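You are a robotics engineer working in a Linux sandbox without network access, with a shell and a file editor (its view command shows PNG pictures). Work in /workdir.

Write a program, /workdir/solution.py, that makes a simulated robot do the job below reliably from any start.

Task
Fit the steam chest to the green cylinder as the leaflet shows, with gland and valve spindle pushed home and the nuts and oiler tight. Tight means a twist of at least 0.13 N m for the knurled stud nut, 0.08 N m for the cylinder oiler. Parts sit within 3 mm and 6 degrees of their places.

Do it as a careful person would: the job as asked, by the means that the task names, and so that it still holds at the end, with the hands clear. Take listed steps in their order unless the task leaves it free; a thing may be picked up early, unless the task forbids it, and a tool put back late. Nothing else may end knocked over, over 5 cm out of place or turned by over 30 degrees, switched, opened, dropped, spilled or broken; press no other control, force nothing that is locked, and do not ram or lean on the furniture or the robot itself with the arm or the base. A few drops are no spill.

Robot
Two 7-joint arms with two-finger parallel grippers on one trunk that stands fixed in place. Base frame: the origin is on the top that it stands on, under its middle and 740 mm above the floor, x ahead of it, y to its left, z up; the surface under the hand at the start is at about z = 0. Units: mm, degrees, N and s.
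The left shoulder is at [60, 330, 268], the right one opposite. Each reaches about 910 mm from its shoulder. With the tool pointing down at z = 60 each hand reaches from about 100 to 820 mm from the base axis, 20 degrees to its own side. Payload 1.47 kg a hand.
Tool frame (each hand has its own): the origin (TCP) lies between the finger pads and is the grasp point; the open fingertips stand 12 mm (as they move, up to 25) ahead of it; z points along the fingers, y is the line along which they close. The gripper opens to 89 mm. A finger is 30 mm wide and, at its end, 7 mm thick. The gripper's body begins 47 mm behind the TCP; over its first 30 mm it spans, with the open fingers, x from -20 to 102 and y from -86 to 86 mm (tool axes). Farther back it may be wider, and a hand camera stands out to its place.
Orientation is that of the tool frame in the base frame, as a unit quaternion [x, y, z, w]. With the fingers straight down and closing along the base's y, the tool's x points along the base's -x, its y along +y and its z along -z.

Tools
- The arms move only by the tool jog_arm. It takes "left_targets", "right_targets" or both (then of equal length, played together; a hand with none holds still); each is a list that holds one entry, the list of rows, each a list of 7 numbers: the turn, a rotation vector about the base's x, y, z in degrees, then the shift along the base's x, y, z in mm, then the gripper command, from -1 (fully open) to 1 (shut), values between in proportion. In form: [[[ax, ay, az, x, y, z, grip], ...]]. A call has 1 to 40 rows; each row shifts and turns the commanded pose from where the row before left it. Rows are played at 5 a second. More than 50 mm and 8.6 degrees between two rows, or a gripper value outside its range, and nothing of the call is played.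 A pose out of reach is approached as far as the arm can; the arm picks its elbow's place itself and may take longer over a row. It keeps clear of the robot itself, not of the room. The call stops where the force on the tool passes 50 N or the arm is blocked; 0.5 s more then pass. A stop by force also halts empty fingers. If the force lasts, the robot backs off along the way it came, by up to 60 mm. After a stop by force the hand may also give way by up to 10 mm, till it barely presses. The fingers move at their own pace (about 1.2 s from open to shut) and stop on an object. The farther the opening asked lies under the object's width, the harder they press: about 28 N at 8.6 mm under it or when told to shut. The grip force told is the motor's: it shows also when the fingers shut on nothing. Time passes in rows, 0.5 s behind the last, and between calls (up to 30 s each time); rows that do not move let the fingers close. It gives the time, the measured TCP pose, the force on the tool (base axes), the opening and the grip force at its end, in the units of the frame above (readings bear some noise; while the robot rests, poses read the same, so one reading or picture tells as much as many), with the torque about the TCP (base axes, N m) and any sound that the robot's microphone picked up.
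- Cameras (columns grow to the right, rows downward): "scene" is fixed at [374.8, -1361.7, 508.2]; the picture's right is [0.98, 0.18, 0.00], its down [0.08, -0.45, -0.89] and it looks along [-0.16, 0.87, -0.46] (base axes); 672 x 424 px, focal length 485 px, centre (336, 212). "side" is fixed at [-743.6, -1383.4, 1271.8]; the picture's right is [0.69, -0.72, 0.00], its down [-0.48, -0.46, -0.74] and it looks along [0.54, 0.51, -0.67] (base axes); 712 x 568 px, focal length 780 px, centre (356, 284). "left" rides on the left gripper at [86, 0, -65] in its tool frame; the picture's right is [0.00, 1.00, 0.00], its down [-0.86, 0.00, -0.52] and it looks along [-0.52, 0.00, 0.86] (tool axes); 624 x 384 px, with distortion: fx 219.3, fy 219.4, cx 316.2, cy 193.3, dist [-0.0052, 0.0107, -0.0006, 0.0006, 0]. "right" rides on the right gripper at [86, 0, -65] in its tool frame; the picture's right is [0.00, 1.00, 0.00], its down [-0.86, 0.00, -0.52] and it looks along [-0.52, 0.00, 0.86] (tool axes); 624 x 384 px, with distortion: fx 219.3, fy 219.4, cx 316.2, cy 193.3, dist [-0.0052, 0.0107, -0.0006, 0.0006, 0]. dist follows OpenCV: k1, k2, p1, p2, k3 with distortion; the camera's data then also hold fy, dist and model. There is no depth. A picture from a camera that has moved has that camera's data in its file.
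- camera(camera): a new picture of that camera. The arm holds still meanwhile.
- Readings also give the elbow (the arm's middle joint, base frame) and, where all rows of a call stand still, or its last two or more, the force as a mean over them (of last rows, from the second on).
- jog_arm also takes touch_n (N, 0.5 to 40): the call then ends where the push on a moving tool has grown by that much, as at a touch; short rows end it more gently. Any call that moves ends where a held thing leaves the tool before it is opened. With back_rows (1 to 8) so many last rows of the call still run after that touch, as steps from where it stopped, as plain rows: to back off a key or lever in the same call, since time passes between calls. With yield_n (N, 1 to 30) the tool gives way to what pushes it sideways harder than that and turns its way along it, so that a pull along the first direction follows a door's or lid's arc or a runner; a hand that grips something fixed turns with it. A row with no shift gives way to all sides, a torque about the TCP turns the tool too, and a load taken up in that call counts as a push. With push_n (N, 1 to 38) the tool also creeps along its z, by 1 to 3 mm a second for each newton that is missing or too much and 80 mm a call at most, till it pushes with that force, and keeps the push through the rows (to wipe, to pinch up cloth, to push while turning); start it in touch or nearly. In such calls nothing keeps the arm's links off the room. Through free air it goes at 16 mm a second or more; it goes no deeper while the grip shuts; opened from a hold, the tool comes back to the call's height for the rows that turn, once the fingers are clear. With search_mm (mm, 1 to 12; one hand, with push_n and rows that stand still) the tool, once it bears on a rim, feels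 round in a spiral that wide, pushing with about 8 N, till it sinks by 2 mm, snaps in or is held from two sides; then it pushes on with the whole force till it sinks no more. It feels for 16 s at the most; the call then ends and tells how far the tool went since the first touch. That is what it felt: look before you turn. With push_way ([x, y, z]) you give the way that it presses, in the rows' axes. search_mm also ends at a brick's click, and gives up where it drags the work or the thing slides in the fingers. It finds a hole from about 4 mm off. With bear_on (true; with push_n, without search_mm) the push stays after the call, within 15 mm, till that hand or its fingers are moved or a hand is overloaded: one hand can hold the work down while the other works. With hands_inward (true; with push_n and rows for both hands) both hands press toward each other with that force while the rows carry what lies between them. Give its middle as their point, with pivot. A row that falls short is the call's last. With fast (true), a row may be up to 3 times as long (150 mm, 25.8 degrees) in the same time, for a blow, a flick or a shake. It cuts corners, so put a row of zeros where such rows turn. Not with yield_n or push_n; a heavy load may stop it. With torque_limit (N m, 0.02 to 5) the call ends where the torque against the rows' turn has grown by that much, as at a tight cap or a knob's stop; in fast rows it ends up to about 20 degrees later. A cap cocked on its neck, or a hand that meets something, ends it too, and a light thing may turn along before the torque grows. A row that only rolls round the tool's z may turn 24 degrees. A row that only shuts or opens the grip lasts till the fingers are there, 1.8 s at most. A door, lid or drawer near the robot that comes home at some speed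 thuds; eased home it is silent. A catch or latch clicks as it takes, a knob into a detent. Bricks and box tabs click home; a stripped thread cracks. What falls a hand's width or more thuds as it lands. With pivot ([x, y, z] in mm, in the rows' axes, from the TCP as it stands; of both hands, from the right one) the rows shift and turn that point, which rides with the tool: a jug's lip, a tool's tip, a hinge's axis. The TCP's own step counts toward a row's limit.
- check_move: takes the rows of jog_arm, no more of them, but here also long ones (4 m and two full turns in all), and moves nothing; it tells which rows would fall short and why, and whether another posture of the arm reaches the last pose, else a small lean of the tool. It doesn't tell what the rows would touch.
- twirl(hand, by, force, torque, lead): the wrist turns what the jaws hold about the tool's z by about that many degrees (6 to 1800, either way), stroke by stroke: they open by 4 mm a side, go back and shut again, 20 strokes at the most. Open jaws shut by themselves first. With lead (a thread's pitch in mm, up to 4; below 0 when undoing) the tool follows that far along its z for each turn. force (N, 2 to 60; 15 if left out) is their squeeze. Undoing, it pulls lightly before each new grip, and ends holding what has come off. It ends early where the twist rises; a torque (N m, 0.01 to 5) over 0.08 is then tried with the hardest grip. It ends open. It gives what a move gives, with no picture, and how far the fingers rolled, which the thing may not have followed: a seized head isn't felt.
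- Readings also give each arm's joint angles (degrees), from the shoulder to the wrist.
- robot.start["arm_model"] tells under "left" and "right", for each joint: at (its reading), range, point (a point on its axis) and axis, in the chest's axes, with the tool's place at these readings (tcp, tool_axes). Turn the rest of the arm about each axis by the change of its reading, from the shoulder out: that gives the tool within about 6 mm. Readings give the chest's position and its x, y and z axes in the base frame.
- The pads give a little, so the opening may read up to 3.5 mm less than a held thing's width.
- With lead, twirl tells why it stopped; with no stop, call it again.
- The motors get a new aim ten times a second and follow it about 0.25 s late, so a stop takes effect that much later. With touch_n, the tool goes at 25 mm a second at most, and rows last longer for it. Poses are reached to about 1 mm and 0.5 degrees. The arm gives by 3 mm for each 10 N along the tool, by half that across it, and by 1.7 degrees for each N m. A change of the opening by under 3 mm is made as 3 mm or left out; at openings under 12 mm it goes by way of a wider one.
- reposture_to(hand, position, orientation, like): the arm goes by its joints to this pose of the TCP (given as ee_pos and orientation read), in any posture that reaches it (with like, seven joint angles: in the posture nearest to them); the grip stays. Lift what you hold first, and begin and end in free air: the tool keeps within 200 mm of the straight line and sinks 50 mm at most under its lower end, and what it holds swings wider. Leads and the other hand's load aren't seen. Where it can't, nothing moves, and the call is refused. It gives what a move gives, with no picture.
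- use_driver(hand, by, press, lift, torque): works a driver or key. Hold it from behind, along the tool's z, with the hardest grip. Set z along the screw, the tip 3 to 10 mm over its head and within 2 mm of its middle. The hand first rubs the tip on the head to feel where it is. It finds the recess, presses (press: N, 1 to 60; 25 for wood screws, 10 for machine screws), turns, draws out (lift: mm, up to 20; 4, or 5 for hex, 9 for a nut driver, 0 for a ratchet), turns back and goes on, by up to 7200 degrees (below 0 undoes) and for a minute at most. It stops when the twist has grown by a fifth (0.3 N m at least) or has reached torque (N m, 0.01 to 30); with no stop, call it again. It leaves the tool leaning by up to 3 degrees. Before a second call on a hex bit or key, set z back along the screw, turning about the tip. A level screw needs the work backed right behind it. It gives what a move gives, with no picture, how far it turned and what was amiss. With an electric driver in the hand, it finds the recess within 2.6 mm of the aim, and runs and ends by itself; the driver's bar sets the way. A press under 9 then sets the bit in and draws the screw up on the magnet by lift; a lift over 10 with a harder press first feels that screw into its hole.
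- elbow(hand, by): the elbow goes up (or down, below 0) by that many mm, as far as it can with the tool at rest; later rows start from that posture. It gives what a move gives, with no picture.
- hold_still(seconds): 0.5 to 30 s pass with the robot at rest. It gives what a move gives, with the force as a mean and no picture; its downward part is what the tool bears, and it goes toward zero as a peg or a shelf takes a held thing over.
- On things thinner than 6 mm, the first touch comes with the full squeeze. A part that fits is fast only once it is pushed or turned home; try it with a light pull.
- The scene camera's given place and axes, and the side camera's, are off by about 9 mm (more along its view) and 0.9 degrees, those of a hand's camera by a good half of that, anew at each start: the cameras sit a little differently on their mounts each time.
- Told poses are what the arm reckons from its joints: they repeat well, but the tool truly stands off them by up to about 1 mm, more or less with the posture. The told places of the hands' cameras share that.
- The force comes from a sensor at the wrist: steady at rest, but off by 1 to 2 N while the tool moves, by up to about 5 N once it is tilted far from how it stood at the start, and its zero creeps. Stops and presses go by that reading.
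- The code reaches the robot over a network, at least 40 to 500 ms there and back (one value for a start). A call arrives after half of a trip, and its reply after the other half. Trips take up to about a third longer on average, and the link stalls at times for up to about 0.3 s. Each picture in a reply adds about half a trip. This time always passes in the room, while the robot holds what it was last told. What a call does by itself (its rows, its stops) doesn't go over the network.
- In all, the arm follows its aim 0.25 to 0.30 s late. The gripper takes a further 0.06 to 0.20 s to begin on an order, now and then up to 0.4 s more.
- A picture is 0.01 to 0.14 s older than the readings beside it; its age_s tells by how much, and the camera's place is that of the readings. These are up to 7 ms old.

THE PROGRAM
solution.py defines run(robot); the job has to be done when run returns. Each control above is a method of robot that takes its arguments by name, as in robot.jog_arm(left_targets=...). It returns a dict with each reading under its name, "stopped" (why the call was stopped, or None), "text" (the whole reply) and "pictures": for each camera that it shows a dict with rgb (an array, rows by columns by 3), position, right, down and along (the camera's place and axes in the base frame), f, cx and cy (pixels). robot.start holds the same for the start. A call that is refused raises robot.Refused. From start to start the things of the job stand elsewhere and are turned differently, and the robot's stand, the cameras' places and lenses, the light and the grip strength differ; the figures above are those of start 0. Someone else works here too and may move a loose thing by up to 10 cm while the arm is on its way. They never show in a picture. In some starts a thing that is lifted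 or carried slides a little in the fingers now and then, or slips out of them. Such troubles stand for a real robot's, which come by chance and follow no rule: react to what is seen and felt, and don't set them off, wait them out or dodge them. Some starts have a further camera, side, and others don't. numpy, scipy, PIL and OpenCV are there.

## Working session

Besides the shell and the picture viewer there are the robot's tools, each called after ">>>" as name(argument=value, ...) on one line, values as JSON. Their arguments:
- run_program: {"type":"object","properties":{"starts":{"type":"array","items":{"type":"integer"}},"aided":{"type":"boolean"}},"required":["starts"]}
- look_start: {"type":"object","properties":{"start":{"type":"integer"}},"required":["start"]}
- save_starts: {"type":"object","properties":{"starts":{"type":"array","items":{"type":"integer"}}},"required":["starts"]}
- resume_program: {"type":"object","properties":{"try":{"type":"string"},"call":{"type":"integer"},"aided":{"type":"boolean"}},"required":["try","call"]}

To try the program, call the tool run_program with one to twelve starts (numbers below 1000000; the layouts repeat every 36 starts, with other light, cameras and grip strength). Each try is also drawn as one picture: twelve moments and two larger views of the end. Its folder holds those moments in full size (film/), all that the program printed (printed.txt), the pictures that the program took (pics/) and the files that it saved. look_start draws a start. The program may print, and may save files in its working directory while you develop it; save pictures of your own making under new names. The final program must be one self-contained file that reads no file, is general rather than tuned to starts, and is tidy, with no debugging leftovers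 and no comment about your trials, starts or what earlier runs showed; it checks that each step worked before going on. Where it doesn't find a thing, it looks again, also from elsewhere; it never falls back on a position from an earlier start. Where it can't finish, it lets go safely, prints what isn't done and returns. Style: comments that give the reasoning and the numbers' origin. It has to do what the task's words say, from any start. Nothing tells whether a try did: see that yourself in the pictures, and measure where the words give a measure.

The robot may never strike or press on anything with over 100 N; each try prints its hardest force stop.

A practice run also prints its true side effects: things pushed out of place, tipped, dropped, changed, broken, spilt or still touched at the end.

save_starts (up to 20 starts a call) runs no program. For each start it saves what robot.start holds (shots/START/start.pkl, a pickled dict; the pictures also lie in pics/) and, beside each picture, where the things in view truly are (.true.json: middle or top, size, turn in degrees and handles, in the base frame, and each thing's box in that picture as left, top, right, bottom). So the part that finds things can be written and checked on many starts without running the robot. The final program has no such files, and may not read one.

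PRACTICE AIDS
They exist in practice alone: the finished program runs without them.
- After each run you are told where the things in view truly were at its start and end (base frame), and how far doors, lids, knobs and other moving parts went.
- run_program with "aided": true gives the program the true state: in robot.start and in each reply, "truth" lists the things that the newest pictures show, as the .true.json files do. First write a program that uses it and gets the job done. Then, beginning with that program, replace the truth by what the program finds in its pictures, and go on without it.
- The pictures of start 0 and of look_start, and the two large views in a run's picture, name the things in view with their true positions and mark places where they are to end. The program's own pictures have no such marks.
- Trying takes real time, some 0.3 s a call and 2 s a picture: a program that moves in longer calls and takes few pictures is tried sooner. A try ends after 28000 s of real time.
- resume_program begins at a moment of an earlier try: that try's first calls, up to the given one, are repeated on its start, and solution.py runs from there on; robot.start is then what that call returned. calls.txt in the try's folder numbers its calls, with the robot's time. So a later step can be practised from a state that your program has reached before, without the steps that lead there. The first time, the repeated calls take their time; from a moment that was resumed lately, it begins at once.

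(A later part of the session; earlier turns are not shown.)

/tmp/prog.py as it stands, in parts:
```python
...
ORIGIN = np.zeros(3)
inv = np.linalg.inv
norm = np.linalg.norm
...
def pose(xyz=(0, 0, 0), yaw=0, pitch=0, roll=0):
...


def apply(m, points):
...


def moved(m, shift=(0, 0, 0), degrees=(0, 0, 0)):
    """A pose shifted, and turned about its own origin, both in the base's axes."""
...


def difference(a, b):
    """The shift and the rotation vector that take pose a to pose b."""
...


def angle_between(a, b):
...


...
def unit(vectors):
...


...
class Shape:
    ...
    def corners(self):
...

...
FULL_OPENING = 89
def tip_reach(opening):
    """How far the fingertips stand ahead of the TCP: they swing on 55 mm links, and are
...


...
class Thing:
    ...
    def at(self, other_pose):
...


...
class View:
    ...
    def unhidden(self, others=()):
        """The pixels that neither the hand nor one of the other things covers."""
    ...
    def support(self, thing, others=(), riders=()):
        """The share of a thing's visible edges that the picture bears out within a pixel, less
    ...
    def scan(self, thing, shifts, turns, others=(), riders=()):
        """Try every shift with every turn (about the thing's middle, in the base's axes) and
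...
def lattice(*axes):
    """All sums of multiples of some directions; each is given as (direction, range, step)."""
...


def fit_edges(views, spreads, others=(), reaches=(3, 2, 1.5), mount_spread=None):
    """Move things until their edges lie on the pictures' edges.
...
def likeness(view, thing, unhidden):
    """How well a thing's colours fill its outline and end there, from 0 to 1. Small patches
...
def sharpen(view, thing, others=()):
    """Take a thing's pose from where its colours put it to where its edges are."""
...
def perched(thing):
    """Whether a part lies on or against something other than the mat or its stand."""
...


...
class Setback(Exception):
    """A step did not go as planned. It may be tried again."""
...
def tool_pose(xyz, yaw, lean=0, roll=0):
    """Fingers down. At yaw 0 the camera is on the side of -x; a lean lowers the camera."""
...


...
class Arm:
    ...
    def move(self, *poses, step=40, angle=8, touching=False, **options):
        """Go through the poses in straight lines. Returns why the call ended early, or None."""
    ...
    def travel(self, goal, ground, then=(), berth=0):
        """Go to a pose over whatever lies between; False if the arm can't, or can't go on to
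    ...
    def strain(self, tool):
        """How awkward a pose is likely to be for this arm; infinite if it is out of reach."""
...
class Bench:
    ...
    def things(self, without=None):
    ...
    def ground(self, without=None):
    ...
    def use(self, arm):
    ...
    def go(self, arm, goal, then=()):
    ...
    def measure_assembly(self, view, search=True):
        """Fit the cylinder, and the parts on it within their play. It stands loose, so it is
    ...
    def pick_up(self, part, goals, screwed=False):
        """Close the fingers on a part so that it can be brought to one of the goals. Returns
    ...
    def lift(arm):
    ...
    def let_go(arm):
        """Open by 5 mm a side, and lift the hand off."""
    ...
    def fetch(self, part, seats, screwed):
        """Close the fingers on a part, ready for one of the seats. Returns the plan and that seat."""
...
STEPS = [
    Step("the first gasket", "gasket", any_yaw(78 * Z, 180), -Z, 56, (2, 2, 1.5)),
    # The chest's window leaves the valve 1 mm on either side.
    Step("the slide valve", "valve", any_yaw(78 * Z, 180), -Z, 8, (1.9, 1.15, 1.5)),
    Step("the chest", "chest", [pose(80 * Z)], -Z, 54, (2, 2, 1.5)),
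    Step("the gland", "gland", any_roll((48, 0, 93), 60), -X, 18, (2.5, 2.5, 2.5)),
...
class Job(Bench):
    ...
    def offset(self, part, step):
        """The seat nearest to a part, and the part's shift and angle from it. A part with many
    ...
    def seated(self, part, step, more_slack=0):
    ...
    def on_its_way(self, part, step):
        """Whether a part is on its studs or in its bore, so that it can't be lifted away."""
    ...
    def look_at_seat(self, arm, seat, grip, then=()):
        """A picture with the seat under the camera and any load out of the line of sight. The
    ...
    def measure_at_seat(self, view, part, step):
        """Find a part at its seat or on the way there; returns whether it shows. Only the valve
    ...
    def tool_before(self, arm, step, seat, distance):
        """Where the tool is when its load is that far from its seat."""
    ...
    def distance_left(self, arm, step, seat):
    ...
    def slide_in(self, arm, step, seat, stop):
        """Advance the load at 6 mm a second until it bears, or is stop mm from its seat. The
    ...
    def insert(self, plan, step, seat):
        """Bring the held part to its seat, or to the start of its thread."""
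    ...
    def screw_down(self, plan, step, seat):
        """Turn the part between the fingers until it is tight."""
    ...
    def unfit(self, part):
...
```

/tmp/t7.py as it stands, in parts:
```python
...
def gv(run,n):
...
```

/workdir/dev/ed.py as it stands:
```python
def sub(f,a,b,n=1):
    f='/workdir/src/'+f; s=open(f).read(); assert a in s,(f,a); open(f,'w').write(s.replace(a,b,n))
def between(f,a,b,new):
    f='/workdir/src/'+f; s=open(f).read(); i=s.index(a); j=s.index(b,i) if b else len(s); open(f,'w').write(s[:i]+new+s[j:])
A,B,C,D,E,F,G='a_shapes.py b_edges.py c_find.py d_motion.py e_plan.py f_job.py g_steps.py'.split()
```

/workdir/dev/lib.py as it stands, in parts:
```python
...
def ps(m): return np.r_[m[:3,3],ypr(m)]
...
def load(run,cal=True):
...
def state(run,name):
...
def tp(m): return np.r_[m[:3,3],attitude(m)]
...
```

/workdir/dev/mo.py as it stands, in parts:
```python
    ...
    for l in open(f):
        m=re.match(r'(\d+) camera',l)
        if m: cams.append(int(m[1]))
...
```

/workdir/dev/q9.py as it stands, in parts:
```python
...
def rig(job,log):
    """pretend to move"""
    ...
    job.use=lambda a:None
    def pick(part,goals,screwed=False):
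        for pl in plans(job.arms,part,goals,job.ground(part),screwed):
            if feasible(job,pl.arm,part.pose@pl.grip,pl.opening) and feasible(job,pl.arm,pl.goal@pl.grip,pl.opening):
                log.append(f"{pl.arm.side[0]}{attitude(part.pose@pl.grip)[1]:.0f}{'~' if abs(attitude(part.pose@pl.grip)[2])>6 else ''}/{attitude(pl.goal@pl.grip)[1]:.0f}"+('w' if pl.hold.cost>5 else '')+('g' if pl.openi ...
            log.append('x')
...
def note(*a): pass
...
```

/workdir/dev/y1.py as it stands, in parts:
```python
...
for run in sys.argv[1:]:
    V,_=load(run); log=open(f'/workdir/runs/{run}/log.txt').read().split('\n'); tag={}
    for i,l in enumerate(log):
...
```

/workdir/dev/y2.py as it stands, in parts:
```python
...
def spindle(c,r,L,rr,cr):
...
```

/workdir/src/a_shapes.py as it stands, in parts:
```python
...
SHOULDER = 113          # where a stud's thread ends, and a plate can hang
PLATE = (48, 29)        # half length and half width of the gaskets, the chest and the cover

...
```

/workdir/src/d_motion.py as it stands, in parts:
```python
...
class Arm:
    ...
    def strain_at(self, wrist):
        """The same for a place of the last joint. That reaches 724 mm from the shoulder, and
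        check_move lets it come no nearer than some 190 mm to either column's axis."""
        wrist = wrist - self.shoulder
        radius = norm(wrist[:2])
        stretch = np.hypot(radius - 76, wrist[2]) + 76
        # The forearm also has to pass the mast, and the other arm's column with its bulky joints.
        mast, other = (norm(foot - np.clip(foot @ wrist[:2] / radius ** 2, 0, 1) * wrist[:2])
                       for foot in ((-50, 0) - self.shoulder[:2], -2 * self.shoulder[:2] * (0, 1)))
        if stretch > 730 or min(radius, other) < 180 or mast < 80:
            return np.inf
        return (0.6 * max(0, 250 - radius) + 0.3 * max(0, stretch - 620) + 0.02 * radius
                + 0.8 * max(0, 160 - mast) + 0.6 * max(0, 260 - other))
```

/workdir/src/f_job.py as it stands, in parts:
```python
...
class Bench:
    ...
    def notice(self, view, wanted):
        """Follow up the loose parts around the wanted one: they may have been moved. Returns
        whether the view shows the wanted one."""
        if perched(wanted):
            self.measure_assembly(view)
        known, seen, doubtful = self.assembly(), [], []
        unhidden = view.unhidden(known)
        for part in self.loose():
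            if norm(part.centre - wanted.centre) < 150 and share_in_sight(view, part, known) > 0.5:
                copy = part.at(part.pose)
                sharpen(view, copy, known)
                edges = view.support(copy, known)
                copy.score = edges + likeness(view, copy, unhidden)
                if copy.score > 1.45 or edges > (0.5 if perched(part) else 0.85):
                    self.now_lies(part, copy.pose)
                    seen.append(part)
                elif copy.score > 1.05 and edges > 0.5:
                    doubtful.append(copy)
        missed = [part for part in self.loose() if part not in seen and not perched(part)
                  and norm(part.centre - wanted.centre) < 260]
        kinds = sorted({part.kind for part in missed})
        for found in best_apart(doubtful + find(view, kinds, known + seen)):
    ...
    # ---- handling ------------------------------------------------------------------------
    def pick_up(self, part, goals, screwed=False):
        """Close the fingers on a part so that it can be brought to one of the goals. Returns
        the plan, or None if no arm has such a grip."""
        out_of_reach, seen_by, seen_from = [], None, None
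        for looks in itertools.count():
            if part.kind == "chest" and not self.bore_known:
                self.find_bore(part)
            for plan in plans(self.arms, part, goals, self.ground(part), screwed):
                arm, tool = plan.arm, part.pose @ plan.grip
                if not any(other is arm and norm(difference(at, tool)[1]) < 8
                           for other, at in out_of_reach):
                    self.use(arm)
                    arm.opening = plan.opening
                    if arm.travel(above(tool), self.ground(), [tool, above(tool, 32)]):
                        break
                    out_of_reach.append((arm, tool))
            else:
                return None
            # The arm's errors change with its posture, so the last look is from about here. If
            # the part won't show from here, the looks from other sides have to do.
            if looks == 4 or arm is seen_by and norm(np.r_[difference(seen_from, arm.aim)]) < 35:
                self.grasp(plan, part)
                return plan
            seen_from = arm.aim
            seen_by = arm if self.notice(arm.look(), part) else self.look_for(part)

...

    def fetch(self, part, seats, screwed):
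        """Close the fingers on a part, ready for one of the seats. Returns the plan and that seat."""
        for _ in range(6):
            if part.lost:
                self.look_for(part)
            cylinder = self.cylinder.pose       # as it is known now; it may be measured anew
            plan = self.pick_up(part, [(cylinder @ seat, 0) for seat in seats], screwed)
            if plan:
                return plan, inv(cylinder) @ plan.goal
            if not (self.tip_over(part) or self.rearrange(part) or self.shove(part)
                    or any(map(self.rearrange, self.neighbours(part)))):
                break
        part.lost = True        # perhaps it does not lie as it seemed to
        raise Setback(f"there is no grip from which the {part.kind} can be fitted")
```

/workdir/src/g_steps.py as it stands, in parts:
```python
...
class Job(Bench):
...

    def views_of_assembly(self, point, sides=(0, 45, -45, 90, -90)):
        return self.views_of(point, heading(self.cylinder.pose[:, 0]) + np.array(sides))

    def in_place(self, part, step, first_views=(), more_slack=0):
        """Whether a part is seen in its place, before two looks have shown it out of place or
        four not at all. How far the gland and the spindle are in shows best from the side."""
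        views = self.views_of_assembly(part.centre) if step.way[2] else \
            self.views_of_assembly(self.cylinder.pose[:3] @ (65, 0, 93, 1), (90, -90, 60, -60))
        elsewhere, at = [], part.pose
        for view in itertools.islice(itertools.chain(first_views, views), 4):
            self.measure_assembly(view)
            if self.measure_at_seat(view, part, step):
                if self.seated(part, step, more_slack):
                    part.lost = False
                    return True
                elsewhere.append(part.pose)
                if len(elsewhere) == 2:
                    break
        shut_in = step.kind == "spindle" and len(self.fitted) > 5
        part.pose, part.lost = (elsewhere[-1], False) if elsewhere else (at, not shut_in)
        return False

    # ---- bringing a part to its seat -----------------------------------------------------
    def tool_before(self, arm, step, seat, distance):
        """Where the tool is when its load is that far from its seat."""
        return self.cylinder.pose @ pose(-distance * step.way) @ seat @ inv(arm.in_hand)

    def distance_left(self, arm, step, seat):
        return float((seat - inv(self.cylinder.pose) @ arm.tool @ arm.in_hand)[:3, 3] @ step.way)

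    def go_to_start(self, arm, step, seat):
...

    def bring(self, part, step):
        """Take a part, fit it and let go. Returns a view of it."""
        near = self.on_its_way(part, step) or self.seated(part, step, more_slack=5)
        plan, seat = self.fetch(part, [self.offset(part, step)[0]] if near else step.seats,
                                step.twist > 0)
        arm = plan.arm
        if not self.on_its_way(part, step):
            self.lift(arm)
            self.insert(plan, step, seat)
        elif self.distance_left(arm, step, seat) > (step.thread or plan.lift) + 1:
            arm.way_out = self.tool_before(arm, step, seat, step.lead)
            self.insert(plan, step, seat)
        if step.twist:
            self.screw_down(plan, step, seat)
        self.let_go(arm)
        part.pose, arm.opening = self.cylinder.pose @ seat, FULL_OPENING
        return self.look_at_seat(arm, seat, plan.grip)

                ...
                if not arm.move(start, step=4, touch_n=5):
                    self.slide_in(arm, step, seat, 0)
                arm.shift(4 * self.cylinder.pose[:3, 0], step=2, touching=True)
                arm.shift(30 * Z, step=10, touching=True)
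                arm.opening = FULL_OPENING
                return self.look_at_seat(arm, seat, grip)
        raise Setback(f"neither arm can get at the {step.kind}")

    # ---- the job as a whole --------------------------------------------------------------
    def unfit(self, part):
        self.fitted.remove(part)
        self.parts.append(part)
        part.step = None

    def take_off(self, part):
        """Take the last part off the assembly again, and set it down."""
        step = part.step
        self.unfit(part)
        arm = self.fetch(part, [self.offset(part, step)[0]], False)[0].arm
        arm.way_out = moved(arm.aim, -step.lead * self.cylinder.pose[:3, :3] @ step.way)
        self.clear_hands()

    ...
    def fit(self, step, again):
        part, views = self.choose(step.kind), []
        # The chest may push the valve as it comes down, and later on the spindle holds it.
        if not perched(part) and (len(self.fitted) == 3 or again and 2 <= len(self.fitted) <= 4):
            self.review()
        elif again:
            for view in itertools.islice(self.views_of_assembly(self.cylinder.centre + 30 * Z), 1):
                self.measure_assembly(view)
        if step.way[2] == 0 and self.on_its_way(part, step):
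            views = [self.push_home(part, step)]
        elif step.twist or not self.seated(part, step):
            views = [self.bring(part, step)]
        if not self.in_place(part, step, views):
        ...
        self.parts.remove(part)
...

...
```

View /workdir/dev/m.png

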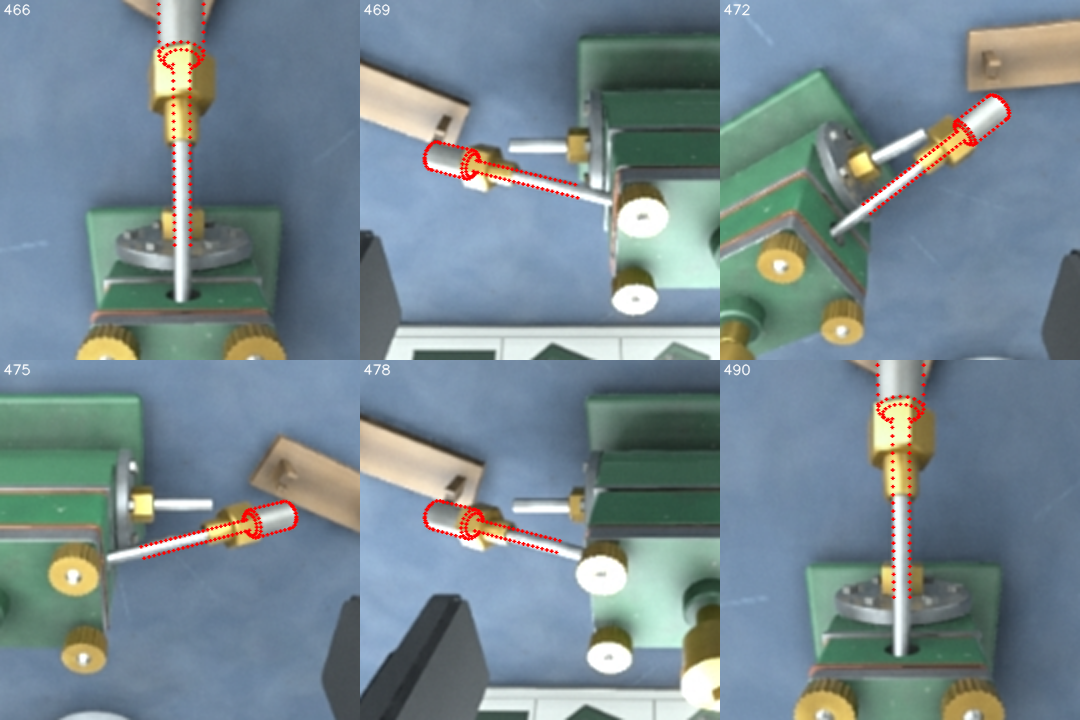

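```bash
cd /workdir; cp -r src /tmp/src_062; cat > /tmp/e9.py <<'E'
import sys; sys.path.insert(0,'/workdir/dev')
from ed import *
# reach
sub(D,'''        check_move lets it come no nearer than some 190 mm to either column's axis."""''',
'''        check_move lets it come no nearer than some 190 mm to either column's axis; to its own,
        140 mm once it is 70 mm above the shoulder."""''')
sub(D,'''        if stretch > 730 or min(radius, other) < 180 or mast < 80:''',
'''        if stretch > 730 or min(radius + np.clip(0.6 * wrist[2], 0, 40), other) < 180 or mast < 80:''')
# both faces of a nut
sub(F,'''                copy = part.at(part.pose)
                sharpen(view, copy, known)
                edges = view.support(copy, known)
                copy.score = edges + likeness(view, copy, unhidden)
''','''                copies = [part.at(part.pose)]
                if part.kind == "nut" and abs(part.pose[2, 2]) > 0.99 and not perched(part):
                    # From afar its two faces look alike, so it may have been taken the wrong way.
                    copies.append(part.at(part.pose @ pose(2 * part.shape.middle, roll=180)))
                for copy in copies:
                    sharpen(view, copy, known)
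                edges, _, copy = max((view.support(copy, known), -i, copy)
                                     for i, copy in enumerate(copies))
                copy.score = edges + likeness(view, copy, unhidden)
''')
# no last look
sub(F,'''    def pick_up(self, part, goals, screwed=False):''','''    def pick_up(self, part, goals, screwed=False, most_looks=4):''')
sub(F,'''            if looks == 4 or arm is seen_by and norm(np.r_[difference(seen_from, arm.aim)]) < 35:''',
'''            if looks == most_looks or \\
                    arm is seen_by and norm(np.r_[difference(seen_from, arm.aim)]) < 35:''')
sub(F,'''    def fetch(self, part, seats, screwed):''','''    def fetch(self, part, seats, screwed=False, most_looks=4):''')
sub(F,'''for seat in seats], screwed)''','''for seat in seats], screwed, most_looks)''')
sub(G,'''[self.offset(part, step)[0]], False)[0].arm''','''[self.offset(part, step)[0]])[0].arm''')
# drooping spindle
sub(G,'''    def views_of_assembly(''','''    def find_drooping(self, views, spindle):
        """If the spindle works so far out that the gland leaves the bore as well, it droops by
        up to 25 degrees, with the gland riding on it. Returns whether the views show it so."""
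        others, found = [thing for thing in self.things(spindle) if thing.kind != "gland"], []
        for view, droop in itertools.product(views, range(12, 28, 3)):
            copy = spindle.at(self.cylinder.pose @ pose((PLATE[0], 0, 90), pitch=droop) @ pose(60 * X))
            view.scan(copy, lattice((copy.pose[:3, 0], 35, 0.7)), [ORIGIN], others)
            fit_edges(views, {copy: [2, 2, 2, 0.1, 2, 2]}, others)
            copy.score = np.mean([one.support(copy, others) + likeness(one, copy, one.unhidden(others))
                                  for one in views])
            found.append(copy)
        best = max(found, key=lambda copy: copy.score)
        note("drooping", ps(inv(self.cylinder.pose) @ best.pose), round(best.score, 2))
        if best.score > 0.7:
            spindle.pose = best.pose
        return best.score > 0.7

    def droops(self, part):
        """Whether a part is the spindle, hanging out of the bore."""
        bore = apply(inv(part.pose) @ self.cylinder.pose, BORE)
        return part.kind == "spindle" and norm(bore[1:]) < 7 and -103 < bore[0] < 0 \\
            and part.pose[2, 0] < -0.15

    def views_of_assembly(''')
between(G,'''        elsewhere, at = [], part.pose''','''    # ---- bringing''','''        elsewhere, at, looked = [], part.pose, []
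        for view in itertools.islice(itertools.chain(first_views, views), 4):
            looked.append(view)
            self.measure_assembly(view)
            if self.measure_at_seat(view, part, step):
                if self.seated(part, step, more_slack):
                    part.lost = False
                    return True
                elsewhere.append(part.pose)
                if len(elsewhere) == 2:
                    break
        part.pose, part.lost = (elsewhere[-1], False) if elsewhere else (at, True)
        if step.kind == "spindle" and len(self.fitted) > 5 and looked:
            # Under the cover little of it shows; failing all else, push_home feels for it.
            part.lost = False
            self.find_drooping(looked, part)
        return False

''')
sub(G,'''    def find_drooping(self, views, spindle):
        """If the spindle works so far out that the gland leaves the bore as well, it droops by
        up to 25 degrees, with the gland riding on it. Returns whether the views show it so."""''',
'''    def find_drooping(self, views, spindle):
        """If the spindle works so far out that the gland leaves the bore as well, it droops by
        up to 25 degrees, with the gland riding on it. Note that pose if the views show it."""''')
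sub(G,'''        return best.score > 0.7
''','')
between(G,'''    def bring(self''','''    # ---- the job as a whole''','''    def draw_out(self, arm, step, seat):
        """Pull the drooping spindle out of the bore, turning it level about that as it comes."""
        bore, along = self.cylinder.pose @ pose(BORE), arm.holding.pose[:3, 0]
        shift = (step.lead - self.distance_left(arm, step, seat)) * along
        degrees = angle_between(along, bore[:3, 0]) * unit(np.cross(along, bore[:3, 0]))
        if arm.move(*(moved(bore, degrees=t * degrees) @ inv(bore) @ moved(arm.aim, t * shift)
                      for t in np.linspace(0.2, 1, 5)), step=3, angle=2, touch_n=9, touching=True):
            self.let_go(arm)
            raise Setback("the spindle is jammed in the bore")

    def bring(self, part, step):
        """Take a part, fit it and let go. Returns a view of it."""
        drooping = self.droops(part)        # then one more look would tell less than is known
        near = drooping or self.on_its_way(part, step) or self.seated(part, step, more_slack=5)
        plan, seat = self.fetch(part, [self.offset(part, step)[0]] if near else step.seats,
                                step.twist > 0, 0 if drooping else 4)
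        arm, arrived = plan.arm, False
        if drooping:
            self.draw_out(arm, step, seat)
        elif self.on_its_way(part, step):
            arm.way_out = self.tool_before(arm, step, seat, step.lead)
            arrived = self.distance_left(arm, step, seat) < (step.thread or plan.lift) + 1
        else:
            self.lift(arm)
        if not arrived:
            self.insert(plan, step, seat)
        if step.twist:
            self.screw_down(plan, step, seat)
        self.let_go(arm)
        part.pose, arm.opening = self.cylinder.pose @ seat, FULL_OPENING
        return self.look_at_seat(arm, seat, plan.grip)

    def push_home(self, part, step):
        """Push a part the rest of its way with the fingertips. Returns a view of it."""
        seat, way = step.seats[0], self.cylinder.pose[:3, :3] @ step.way
        out, corner = max(-self.offset(part, step)[1] @ step.way, 0), part.shape.corners.max(0)
        if step.kind == "gasket":       # on the middle of both its long sides
            opening, place = 37, (0, 0, corner[2] + tip_reach(37))
        else:                           # with the edge of the fingers, down to 5 mm below its axis
            opening, place = 0, (corner[0] + 15, 0, tip_reach(0) - 5)
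        grips = [tool_pose(place, yaw) for yaw in (180, 0)]
        for arm, grip in sorted(itertools.product(self.arms, grips), key=lambda option: (
                option[0].strain(self.cylinder.pose @ seat @ option[1]) + 40 * option[0].parked)):
            self.use(arm)
            arm.opening, arm.in_hand = opening, inv(grip)
            start, home = (self.tool_before(arm, step, seat, d) for d in (out + 8, 0))
            if arm.travel(moved(start, 30 * Z), self.ground(), [start, home]):
                if not arm.move(start, step=4, touch_n=5):
                    self.slide_in(arm, step, seat, 0)
                part.lost = self.distance_left(arm, step, seat) < -6
                arm.shift(-4 * way, step=2, touching=True)
                arm.shift(30 * Z, step=10, touching=True)
                if part.lost:
                    raise Setback(f"the fingers did not meet the {step.kind}")
                arm.opening = FULL_OPENING
                return self.look_at_seat(arm, seat, grip)
        raise Setback(f"neither arm can get at the {step.kind}")

''')
sub(G,'''        if step.way[2] == 0 and self.on_its_way(part, step):''','''        if step.kind in ("gasket", "gland", "spindle") and self.on_its_way(part, step):''')
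sub(A,'''PLATE = (48, 29)''','''BORE = (40, 0, 93)      # the middle of the bore in the chest's wall, once that is fitted
PLATE = (48, 29)''')
E
python /tmp/e9.py; sed -i 's/def pick(part,goals,screwed=False):/def pick(part,goals,screwed=False,most=4):/' dev/q9.py; cat > /tmp/g8.py <<'E'
import sys; sys.path.insert(0,'/tmp')
from t7 import *
import re,q9
for run,mark in (('062_start1122','===== 12 the oiler'),('062_start1122','===== 12 the valve'),('062_start1120','===== 12 the valve'),('062_start1134','===== 12 the valve')):
  L=open(f'/workdir/runs/{run}/log.txt').read()
  if 'oiler' in mark: L=L[:L.index('===== 12 the valve')]; ns=[int(x) for x in re.findall(r'(\d+) camera',L)][-4:]
  elif '1122' in run: L=L[L.index(mark):]; ns=[int(x) for x in re.findall(r'(\d+) camera',L)][:4]
  else: ns=[int(x) for x in re.findall(r'(\d+) camera',L)][-2:]
  V=[gv(run,n) for n in ns]; j=V[-1][1]; sp=[t for t in j.parts+j.fitted if t.kind=='spindle'][0]
  if sp in j.fitted: j.unfit(sp)
  t0=time.time(); j.find_drooping([v for v,_ in V],sp); print(run,ns,j.droops(sp),round(time.time()-t0))
  if j.droops(sp):
    for a in (-1,): 
      job=state(run,'s12'); job.parts=[sp]; job.fitted=j.fitted; job.cylinder=j.cylinder; log=[]
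      for a in job.arms: a.parked=True; a.opening=89; a.reply=pickle.load(open('/workdir/shots/0/start.pkl','rb'))
      q9.rig(job,log); pl,seat=job.fetch(sp,[job.offset(sp,STEPS[4])[0]]); print(log,pl.hold[:2],tp(sp.pose@pl.grip),tp(pl.goal@pl.grip))
E
python /tmp/g8.py
```

```text
  # drooping [116.48   0.15  61.78   0.48  23.08   0.19] 0.97
062_start1122 [445, 448, 451, 454] True 3
['r20/-3 '] (array([0., 1., 0.]), 15) [ 296.73 -123.6    65.01   90.11   20.     -0.2 ] [296.81 -66.1  103.96  89.63  -3.08  -0.01]
  # drooping [116.41  -0.25  61.04   0.32  23.45   0.13] 0.86
062_start1122 [466, 469, 472, 475] True 3
['r20/-3 '] (array([0., 1., 0.]), 15) [ 296.66 -125.68   63.86   90.06   20.     -0.16] [297.05 -68.33 104.47  89.74  -3.45  -0.03]
  # drooping [81.24  1.88 81.22 -1.41 17.54 -0.43] 0.32
062_start1120 [597, 609] False 1
  # drooping [85.69 -0.12 83.18 -0.94 10.58 -0.19] 0.32
062_start1134 [571, 583] False 1
```

```bash
cd /workdir && wc -l src/*.py && cat dev/b.sh && ls runs | tail -20 && ls runs/062_start1116/s0* runs/062_start1122/s*
```

```text
   431 src/a_shapes.py
   324 src/b_edges.py
   394 src/c_find.py
   337 src/d_motion.py
   177 src/e_plan.py
   558 src/f_job.py
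   403 src/g_steps.py
  2624 total
#!/bin/bash
# b.sh [last step] [state file]
cd /workdir
{ cat src/*.py dev/shim.py $X; echo "LAST=${1:-99}"; if [ -n "$2" ]; then python -c "
import zlib,base64,sys; print('STATE=',base64.b64encode(zlib.compress(open('$2','rb').read())))"; else echo "STATE=None"; fi; cat dev/run.py; } > solution.py
python -c "import ast;ast.parse(open('solution.py').read())" && wc -l solution.py
060_start1088
060_start1092
060_start1094
060_start1097
060_start1112
061_start1092
062_start1116
062_start1120
062_start1122
062_start1123
062_start1125
062_start1126
062_start1127
062_start1129
062_start1131
062_start1132
062_start1134
062_start1135
063_start1131
064_start1131
runs/062_start1116/s02_88.pkl
runs/062_start1116/s03_121.pkl
runs/062_start1116/s04_154.pkl
runs/062_start1116/s05_209.pkl
runs/062_start1116/s06_244.pkl
runs/062_start1116/s06_275.pkl
runs/062_start1116/s06_295.pkl
runs/062_start1116/s06_315.pkl
runs/062_start1116/s06_335.pkl
runs/062_start1122/s02_73.pkl
runs/062_start1122/s03_101.pkl
runs/062_start1122/s04_133.pkl
runs/062_start1122/s05_174.pkl
runs/062_start1122/s06_207.pkl
runs/062_start1122/s07_238.pkl
runs/062_start1122/s08_263.pkl
runs/062_start1122/s09_295.pkl
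runs/062_start1122/s10_329.pkl
runs/062_start1122/s11_361.pkl
runs/062_start1122/s12_394.pkl
runs/062_start1122/s12_454.pkl
runs/062_start1122/s12_475.pkl
runs/062_start1122/s12_499.pkl
runs/062_start1122/s12_523.pkl
runs/062_start1122/s12_547.pkl
runs/062_start1122/solution.py
```

```bash
cd /workdir && cat src/g_steps.py
```

```text
# ------------------------------------------------------------------------------------------
# The assembly
# ------------------------------------------------------------------------------------------
def any_yaw(place, step):
    return [pose(place, yaw) for yaw in range(0, 360, step)]


def any_roll(place, step):
    return [pose(place, roll=roll) for roll in range(0, 360, step)]


# A step of the leaflet, in the cylinder's frame. The part goes to one of its seats along way,
# from lead mm before it, where it is still 4 to 6 mm clear. It counts as fitted within slack of
# its seat. One that is screwed on goes the last mm on a thread, until it takes the twist.
Step = collections.namedtuple("Step", "name kind seats way lead slack thread pitch twist",
                              defaults=(0, 0, 0))
STEPS = [
    Step("the first gasket", "gasket", any_yaw(78 * Z, 180), -Z, 56, (2, 2, 1.5)),
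    # The chest's window leaves the valve 1 mm on either side.
    Step("the slide valve", "valve", any_yaw(78 * Z, 180), -Z, 8, (1.9, 1.15, 1.5)),
    Step("the chest", "chest", [pose(80 * Z)], -Z, 54, (2, 2, 1.5)),
    Step("the gland", "gland", any_roll((48, 0, 93), 60), -X, 18, (2.5, 2.5, 2.5)),
    Step("the valve spindle", "spindle", any_roll((62, 0, 93), 20), -X, 110, (3, 2.5, 2.5)),
    Step("the second gasket", "gasket", any_yaw(106 * Z, 180), -Z, 28, (2, 2, 2)),
    Step("the cover", "cover", any_yaw(108 * Z, 180), -Z, 26, (2, 2, 2)),
    *(Step(f"nut {number}", "nut", any_yaw(stud + 116 * Z, 30), -Z, 18, (2.5, 2.5, 2), 5, 0.8, 0.13)
      for number, stud in enumerate(STUDS, 1)),
    Step("the oiler", "oiler", any_yaw(126 * Z, 30), -Z, 12, (2.5, 2.5, 2), 3.5, 1.0, 0.08),
]


class Job(Bench):
    TRIES = 10      # for each step

    # ---- where a part stands, compared with its seat -------------------------------------
    def offset(self, part, step):
        """The seat nearest to a part, and the part's shift and angle from it. A part with many
        seats is round, and may stand turned any way about its axis."""
        at = inv(self.cylinder.pose) @ part.pose
        seat = min(step.seats, key=lambda seat: norm(difference(seat, at)[1]))
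        shift, degrees = difference(seat, at)
        return seat, shift, norm(np.cross(degrees, step.way) if len(step.seats) > 2 else degrees)

    def seated(self, part, step, more_slack=0):
        _, shift, angle = self.offset(part, step)
        beyond = np.clip(shift @ step.way, 0, 2)        # it can't be: that is the camera's error
        return (np.abs(shift - beyond * step.way) - more_slack < step.slack).all() and angle < 4

    def on_its_way(self, part, step):
        """Whether a part is on its studs or in its bore, so that it can't be lifted away."""
        _, shift, angle = self.offset(part, step)
        return step.kind != "valve" and angle < 10 and norm(np.cross(shift, step.way)) < 4 \
            and -4 < -shift @ step.way < step.lead - 5

    def look_at_seat(self, arm, seat, grip, then=()):
        """A picture with the seat under the camera and any load out of the line of sight. The
        hand is turned as it is for fitting, so that the arm's errors are much the same."""
        at = self.cylinder.pose @ seat
        tool = rigid((at @ grip)[:3, :3], at[:3, 3]) @ pose((-45, 0, -80))
        if arm.holding and arm.holding.kind == "gland":     # it could fall into the open chest
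            out = self.cylinder.pose[:3, 0]
            tool = moved(tool, max(0, 75 - (tool - self.cylinder.pose)[:3, 3] @ out) * out)
        self.go(arm, self.clear_of_ground(arm, tool), then)
        return arm.look()

    def measure_at_seat(self, view, part, step):
        """Find a part at its seat or on the way there; returns whether it shows. Only the valve
        has no guide, and can be far off sideways."""
        seat, others = self.offset(part, step)[0], self.things()
        x, y, z = self.cylinder.pose[:3, :3].T
        way, reach = self.cylinder.pose[:3, :3] @ step.way, min(step.lead - 5, 30) / 2
        part.pose = self.cylinder.pose @ seat
        if step.kind == "valve":
            edges = match(view, part, lattice((x, 18, 0.5), (y, 5, 0.5)), lattice((z, 6, 2)),
                          [1, 1, 0.3, 0.3, 0.3, 1.5], others)
        else:
            edges = match(view, part, lattice((way, reach, 0.5), (y, 0.5, 0.5)) - reach * way,
                          [ORIGIN], [0.7, 0.7, 0.7, 1, 1, 1], others)
        hiding = [view.arm.holding] * bool(view.arm.holding) \
            + self.fitted[2:] * (step.kind == "spindle")
        colours = likeness(view, part, view.unhidden(hiding))
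        note("seated", part.kind, *self.offset(part, step)[1:], round(edges, 2), round(colours, 2))
        return edges > 0.45 and edges + colours > 0.9

    def find_drooping(self, views, spindle):
        """If the spindle works so far out that the gland leaves the bore as well, it droops by
        up to 25 degrees, with the gland riding on it. Note that pose if the views show it."""
        others, found = [thing for thing in self.things(spindle) if thing.kind != "gland"], []
        for view, droop in itertools.product(views, range(12, 28, 3)):
            copy = spindle.at(self.cylinder.pose @ pose((PLATE[0], 0, 90), pitch=droop) @ pose(60 * X))
            view.scan(copy, lattice((copy.pose[:3, 0], 35, 0.7)), [ORIGIN], others)
            fit_edges(views, {copy: [2, 2, 2, 0.1, 2, 2]}, others)
            copy.score = np.mean([one.support(copy, others) + likeness(one, copy, one.unhidden(others))
                                  for one in views])
            found.append(copy)
        best = max(found, key=lambda copy: copy.score)
        note("drooping", ps(inv(self.cylinder.pose) @ best.pose), round(best.score, 2))
        if best.score > 0.7:
            spindle.pose = best.pose

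    def droops(self, part):
        """Whether a part is the spindle, hanging out of the bore."""
        bore = apply(inv(part.pose) @ self.cylinder.pose, BORE)
        return part.kind == "spindle" and norm(bore[1:]) < 7 and -103 < bore[0] < 0 \
            and part.pose[2, 0] < -0.15

    def views_of_assembly(self, point, sides=(0, 45, -45, 90, -90)):
        return self.views_of(point, heading(self.cylinder.pose[:, 0]) + np.array(sides))

    def in_place(self, part, step, first_views=(), more_slack=0):
        """Whether a part is seen in its place, before two looks have shown it out of place or
        four not at all. How far the gland and the spindle are in shows best from the side."""
        views = self.views_of_assembly(part.centre) if step.way[2] else \
            self.views_of_assembly(self.cylinder.pose[:3] @ (65, 0, 93, 1), (90, -90, 60, -60))
        elsewhere, at, looked = [], part.pose, []
        for view in itertools.islice(itertools.chain(first_views, views), 4):
            looked.append(view)
            self.measure_assembly(view)
            if self.measure_at_seat(view, part, step):
                if self.seated(part, step, more_slack):
                    part.lost = False
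                    return True
                elsewhere.append(part.pose)
                if len(elsewhere) == 2:
                    break
        part.pose, part.lost = (elsewhere[-1], False) if elsewhere else (at, True)
        if step.kind == "spindle" and len(self.fitted) > 5 and looked:
            # Under the cover little of it shows; failing all else, push_home feels for it.
            part.lost = False
            self.find_drooping(looked, part)
        return False

    # ---- bringing a part to its seat -----------------------------------------------------
    def tool_before(self, arm, step, seat, distance):
        """Where the tool is when its load is that far from its seat."""
        return self.cylinder.pose @ pose(-distance * step.way) @ seat @ inv(arm.in_hand)

    def distance_left(self, arm, step, seat):
        return float((seat - inv(self.cylinder.pose) @ arm.tool @ arm.in_hand)[:3, 3] @ step.way)

    def go_to_start(self, arm, step, seat):
        start = self.tool_before(arm, step, seat, step.lead)
        arm.move(moved(start, max(arm.aim[2, 3] - start[2, 3], 0) * Z), step=20)
        arm.way_out = start
        if not arm.move(start, step=5, touch_n=5):
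            arm.true_up(start)

    def take_aim(self, arm, step, seat):
        """Carry the load to the start of its way, measuring it and the assembly as it nears."""
        for _ in range(2):      # once more if the cylinder proves to have been moved
            before = self.cylinder.centre
            view = self.look_at_seat(arm, seat, inv(arm.in_hand), [
                self.tool_before(arm, step, seat, distance) for distance in (step.lead, 0)])
            if not self.measure_load(view) and step.kind == "nut":
                raise Setback("the nut does not show upright between the fingers")
            self.measure_assembly(view)
            if norm(self.cylinder.centre - before) < 8:
                break
        self.go_to_start(arm, step, seat)
        # A level way starts far from that view, and nothing guides the valve.
        if step.way[2] == 0 or step.kind == "valve":
            view = arm.look()
            self.measure_load(view)
            self.measure_assembly(view, search=False)
            self.go_to_start(arm, step, seat)

    def slide_in(self, arm, step, seat, stop):
        """Advance the load at 6 mm a second until it bears, or is stop mm from its seat. The
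        play on the studs is 0.7 mm and the arm is no truer than that, so a part often catches;
        from there on it is steered by feel alone. Returns whether it got there."""
        way, zero = self.cylinder.pose[:3, :3] @ step.way, arm.wrench
        left, catches = self.distance_left(arm, step, seat), 0
        for _ in range(12):
            before = left
            arm.shift((left - (stop or -2)) * way, step=1.2, touch_n=3, touching=True)
            arm.relax(zero, way)
            left = self.distance_left(arm, step, seat)
            note("slide", step.kind, round(left, 1), (arm.wrench - zero).ravel())
            catches = catches + 1 if left > before - 1 else 1
            # The distance is good to 2 mm or so; in doubt, a part is there if it goes no farther.
            # The spindle may also have slid along the pads, which the camera can hardly tell.
            arrived = left < stop + (1.8 if catches < 3 else 8 if step.kind == "spindle" else 3.5)
            if arrived or catches > 4:
                break
            # Before it has entered, a part may be farther off than its play.
            arm.wiggle(way, 1.4 + 0.4 * (catches - 1) * (left > step.lead - 8))
            arm.relax(zero, way)
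        if arrived and step.kind == "valve":
            arm.true_up(self.tool_before(arm, step, seat, 0))
        if arrived and step.way[2] == 0:
            # Push it home, with half of the force that would shift the cylinder. Then ease
            # off, or it would spring back when let go.
            arm.press([arm.aim] * 6, 6, way)
            arm.shift(0.3 * min((arm.force - zero[0]) @ way, 0) * way, touching=True)
            note("eased", round(self.distance_left(arm, step, seat), 1), (arm.wrench - zero).ravel())
        return arrived

    def insert(self, plan, step, seat):
        """Bring the held part to its seat, or to the start of its thread."""
        arm = plan.arm
        for _ in range(3):
            if arm.way_out is None:
                self.take_aim(arm, step, seat)
            if self.slide_in(arm, step, seat, step.thread or plan.lift):
                return
            if step.kind == "spindle" and self.distance_left(arm, step, seat) < 28:
                return          # it would drag the gland out with it; push_home does the rest
            self.withdraw(arm)
        raise Setback(f"the {step.kind} catches on its way in")

    def screw_down(self, plan, step, seat):
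        """Turn the part between the fingers until it is tight."""
        arm, part, planned = plan.arm, plan.arm.holding, inv(plan.grip)
        shift, degrees = difference(arm.in_hand, planned)
        arm.holding = arm.way_out = None
        if norm(shift) > 2 or norm(degrees[:2]) > 2:
            # It has slid in the fingers, which have to turn about its axis.
            part_at, arm.in_hand = arm.tool @ arm.in_hand, planned
            arm.grip(plan.opening)
            arm.move(part_at @ plan.grip, step=2, angle=2, touch_n=6, touching=True)
        axis, took_twist = arm.tool[:3, 3], 0

        def twirl(degrees, over):
            # The strokes drift off the axis, and follow the pitch even if the part does not. The
            # fingers must not come to rub on the cover, which would pass for the twist.
            z = arm.tool[2, 3] + max(0, 0.5 - self.distance_left(arm, step, seat))
            upright = tool_pose((*axis[:2], z), attitude(arm.tool)[0])
            if norm(np.r_[difference(arm.tool, upright)]) > 1.2:
                arm.move(upright, touching=True)
            rolled = arm.twirl(degrees, step.twist + over, step.pitch)
            if arm.width < plan.hold.width + 3:     # they end 8 mm wider than what they turned
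                part.lost = True
                raise Setback(f"the {step.kind} is no longer between the fingers")
            return rolled

        for _ in range(9):
            if twirl(1200, 0.005) < np.inf:
                # The wrist's reading scatters by 0.02 N m, so one stroke goes well over the
                # twist, or as far as the pads grip. After that the part has to stand fast.
                twirl(45, 0.06)
                took_twist += 1
                if twirl(45, 0.015) < 8 or took_twist == 4:
                    return
        raise Setback(f"the {step.kind} does not get tight")

    def draw_out(self, arm, step, seat):
        """Pull the drooping spindle out of the bore, turning it level about that as it comes."""
        bore, along = self.cylinder.pose @ pose(BORE), arm.holding.pose[:3, 0]
        shift = (step.lead - self.distance_left(arm, step, seat)) * along
        degrees = angle_between(along, bore[:3, 0]) * unit(np.cross(along, bore[:3, 0]))
        if arm.move(*(moved(bore, degrees=t * degrees) @ inv(bore) @ moved(arm.aim, t * shift)
                      for t in np.linspace(0.2, 1, 5)), step=3, angle=2, touch_n=9, touching=True):
            self.let_go(arm)
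            raise Setback("the spindle is jammed in the bore")

    def bring(self, part, step):
        """Take a part, fit it and let go. Returns a view of it."""
        drooping = self.droops(part)        # then one more look would tell less than is known
        near = drooping or self.on_its_way(part, step) or self.seated(part, step, more_slack=5)
        plan, seat = self.fetch(part, [self.offset(part, step)[0]] if near else step.seats,
                                step.twist > 0, 0 if drooping else 4)
        arm, arrived = plan.arm, False
        if drooping:
            self.draw_out(arm, step, seat)
        elif self.on_its_way(part, step):
            arm.way_out = self.tool_before(arm, step, seat, step.lead)
            arrived = self.distance_left(arm, step, seat) < (step.thread or plan.lift) + 1
        else:
            self.lift(arm)
        if not arrived:
            self.insert(plan, step, seat)
        if step.twist:
            self.screw_down(plan, step, seat)
        self.let_go(arm)
        part.pose, arm.opening = self.cylinder.pose @ seat, FULL_OPENING
        return self.look_at_seat(arm, seat, plan.grip)

    def push_home(self, part, step):
        """Push a part the rest of its way with the fingertips. Returns a view of it."""
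        seat, way = step.seats[0], self.cylinder.pose[:3, :3] @ step.way
        out, corner = max(-self.offset(part, step)[1] @ step.way, 0), part.shape.corners.max(0)
        if step.kind == "gasket":       # on the middle of both its long sides
            opening, place = 37, (0, 0, corner[2] + tip_reach(37))
        else:                           # with the edge of the fingers, down to 5 mm below its axis
            opening, place = 0, (corner[0] + 15, 0, tip_reach(0) - 5)
        grips = [tool_pose(place, yaw) for yaw in (180, 0)]
        for arm, grip in sorted(itertools.product(self.arms, grips), key=lambda option: (
                option[0].strain(self.cylinder.pose @ seat @ option[1]) + 40 * option[0].parked)):
            self.use(arm)
            arm.opening, arm.in_hand = opening, inv(grip)
            start, home = (self.tool_before(arm, step, seat, d) for d in (out + 8, 0))
            if arm.travel(moved(start, 30 * Z), self.ground(), [start, home]):
                if not arm.move(start, step=4, touch_n=5):
                    self.slide_in(arm, step, seat, 0)
                part.lost = self.distance_left(arm, step, seat) < -6
                arm.shift(-4 * way, step=2, touching=True)
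                arm.shift(30 * Z, step=10, touching=True)
                if part.lost:
                    raise Setback(f"the fingers did not meet the {step.kind}")
                arm.opening = FULL_OPENING
                return self.look_at_seat(arm, seat, grip)
        raise Setback(f"neither arm can get at the {step.kind}")

    # ---- the job as a whole --------------------------------------------------------------
    def unfit(self, part):
        self.fitted.remove(part)
        self.parts.append(part)
        part.step = None

    def take_off(self, part):
        """Take the last part off the assembly again, and set it down."""
        step = part.step
        self.unfit(part)
        arm = self.fetch(part, [self.offset(part, step)[0]])[0].arm
        arm.way_out = moved(arm.aim, -step.lead * self.cylinder.pose[:3, :3] @ step.way)
        self.clear_hands()

    def review(self):
        """Nothing holds the valve, or the gland without the spindle, so they may be knocked out
        of place. Then what has been fitted since is taken off again."""
        for part in self.fitted:
            last = part is self.fitted[-1]
            if (part.kind == "valve" or part.kind == "gland" and last) \
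                    and not self.in_place(part, part.step, more_slack=0 if last else 0.8):
                while self.fitted[-1] is not part:
                    self.take_off(self.fitted[-1])
                self.unfit(part)
                raise Setback(f"the {part.kind} has been knocked out of place")

    def dig_out(self):
        """The gland is small enough to fall into the open chest, where the fingers can't follow.
        Then the chest comes off again, and the valve too if need be."""
        while 0 < len(self.fitted) < 4 and any(part.kind == "gland" for part in self.parts):
            gland = self.choose("gland")
            x, y, z = apply(inv(self.cylinder.pose), gland.centre)
            if abs(x) > 40 or abs(y) > PLATE[1] or z < 70 or self.rearrange(gland):
                return
            if len(self.fitted) == 1:
                raise Setback("the gland lies between the studs, out of the fingers' reach")
            self.take_off(self.fitted[-1])
            gland.lost = True

    def fit(self, step, again):
        part, views = self.choose(step.kind), []
        # The chest may push the valve as it comes down, and later on the spindle holds it.
        if not perched(part) and (len(self.fitted) == 3 or again and 2 <= len(self.fitted) <= 4):
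            self.review()
        elif again:
            for view in itertools.islice(self.views_of_assembly(self.cylinder.centre + 30 * Z), 1):
                self.measure_assembly(view)
        if step.kind in ("gasket", "gland", "spindle") and self.on_its_way(part, step):
            views = [self.push_home(part, step)]
        elif step.twist or not self.seated(part, step):
            views = [self.bring(part, step)]
        if not self.in_place(part, step, views):
            raise Setback(f"the {step.kind} is not in its place")
        self.parts.remove(part)
        self.fitted.append(part)
        part.step = step
        if step is STEPS[-1]:
            # The gland and the spindle are only pushed in, and can work out while the nuts are
            # tightened. So the spindle, whose head bears on the gland, is pushed home once more.
            spindle = self.fitted[4]
            self.unfit(spindle)
            self.in_place(spindle, STEPS[4])

    def undone(self):
        return [step for step in STEPS if not any(part.step is step for part in self.fitted)]

    def work(self, errors):
        """Go through the steps. After a setback the hands are cleared, and the step is taken up
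        again from what is seen then."""
        setbacks, trouble = collections.Counter(), False
        while self.undone() and max(setbacks.values(), default=0) < self.TRIES:
            step = self.undone()[0]
            note("=====", len(self.fitted) + 1, step.name)
            try:
                if trouble:
                    self.clear_hands()
                    self.dig_out()
                if not self.ready:
                    self.set_up()
                self.fit(self.undone()[0], trouble)
                trouble = False
            except errors as error:
                print(f"Setback with {step.name}: {error}.")
                note("SETBACK", error)
                setbacks[step.name] += 1
                trouble = True


def run(robot):
    job, errors = Job(robot), (Setback, robot.Refused)
    job.work(errors)
    for tidy_up in (job.clear_hands, *(functools.partial(job.park, arm) for arm in job.arms)):
        try:
            tidy_up()
        except errors as error:
            print(f"While clearing the hands: {error}.")
    undone = ", ".join(step.name for step in job.undone())
    print(f"Not fitted: {undone}." if undone else "The steam chest is fitted.")
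```

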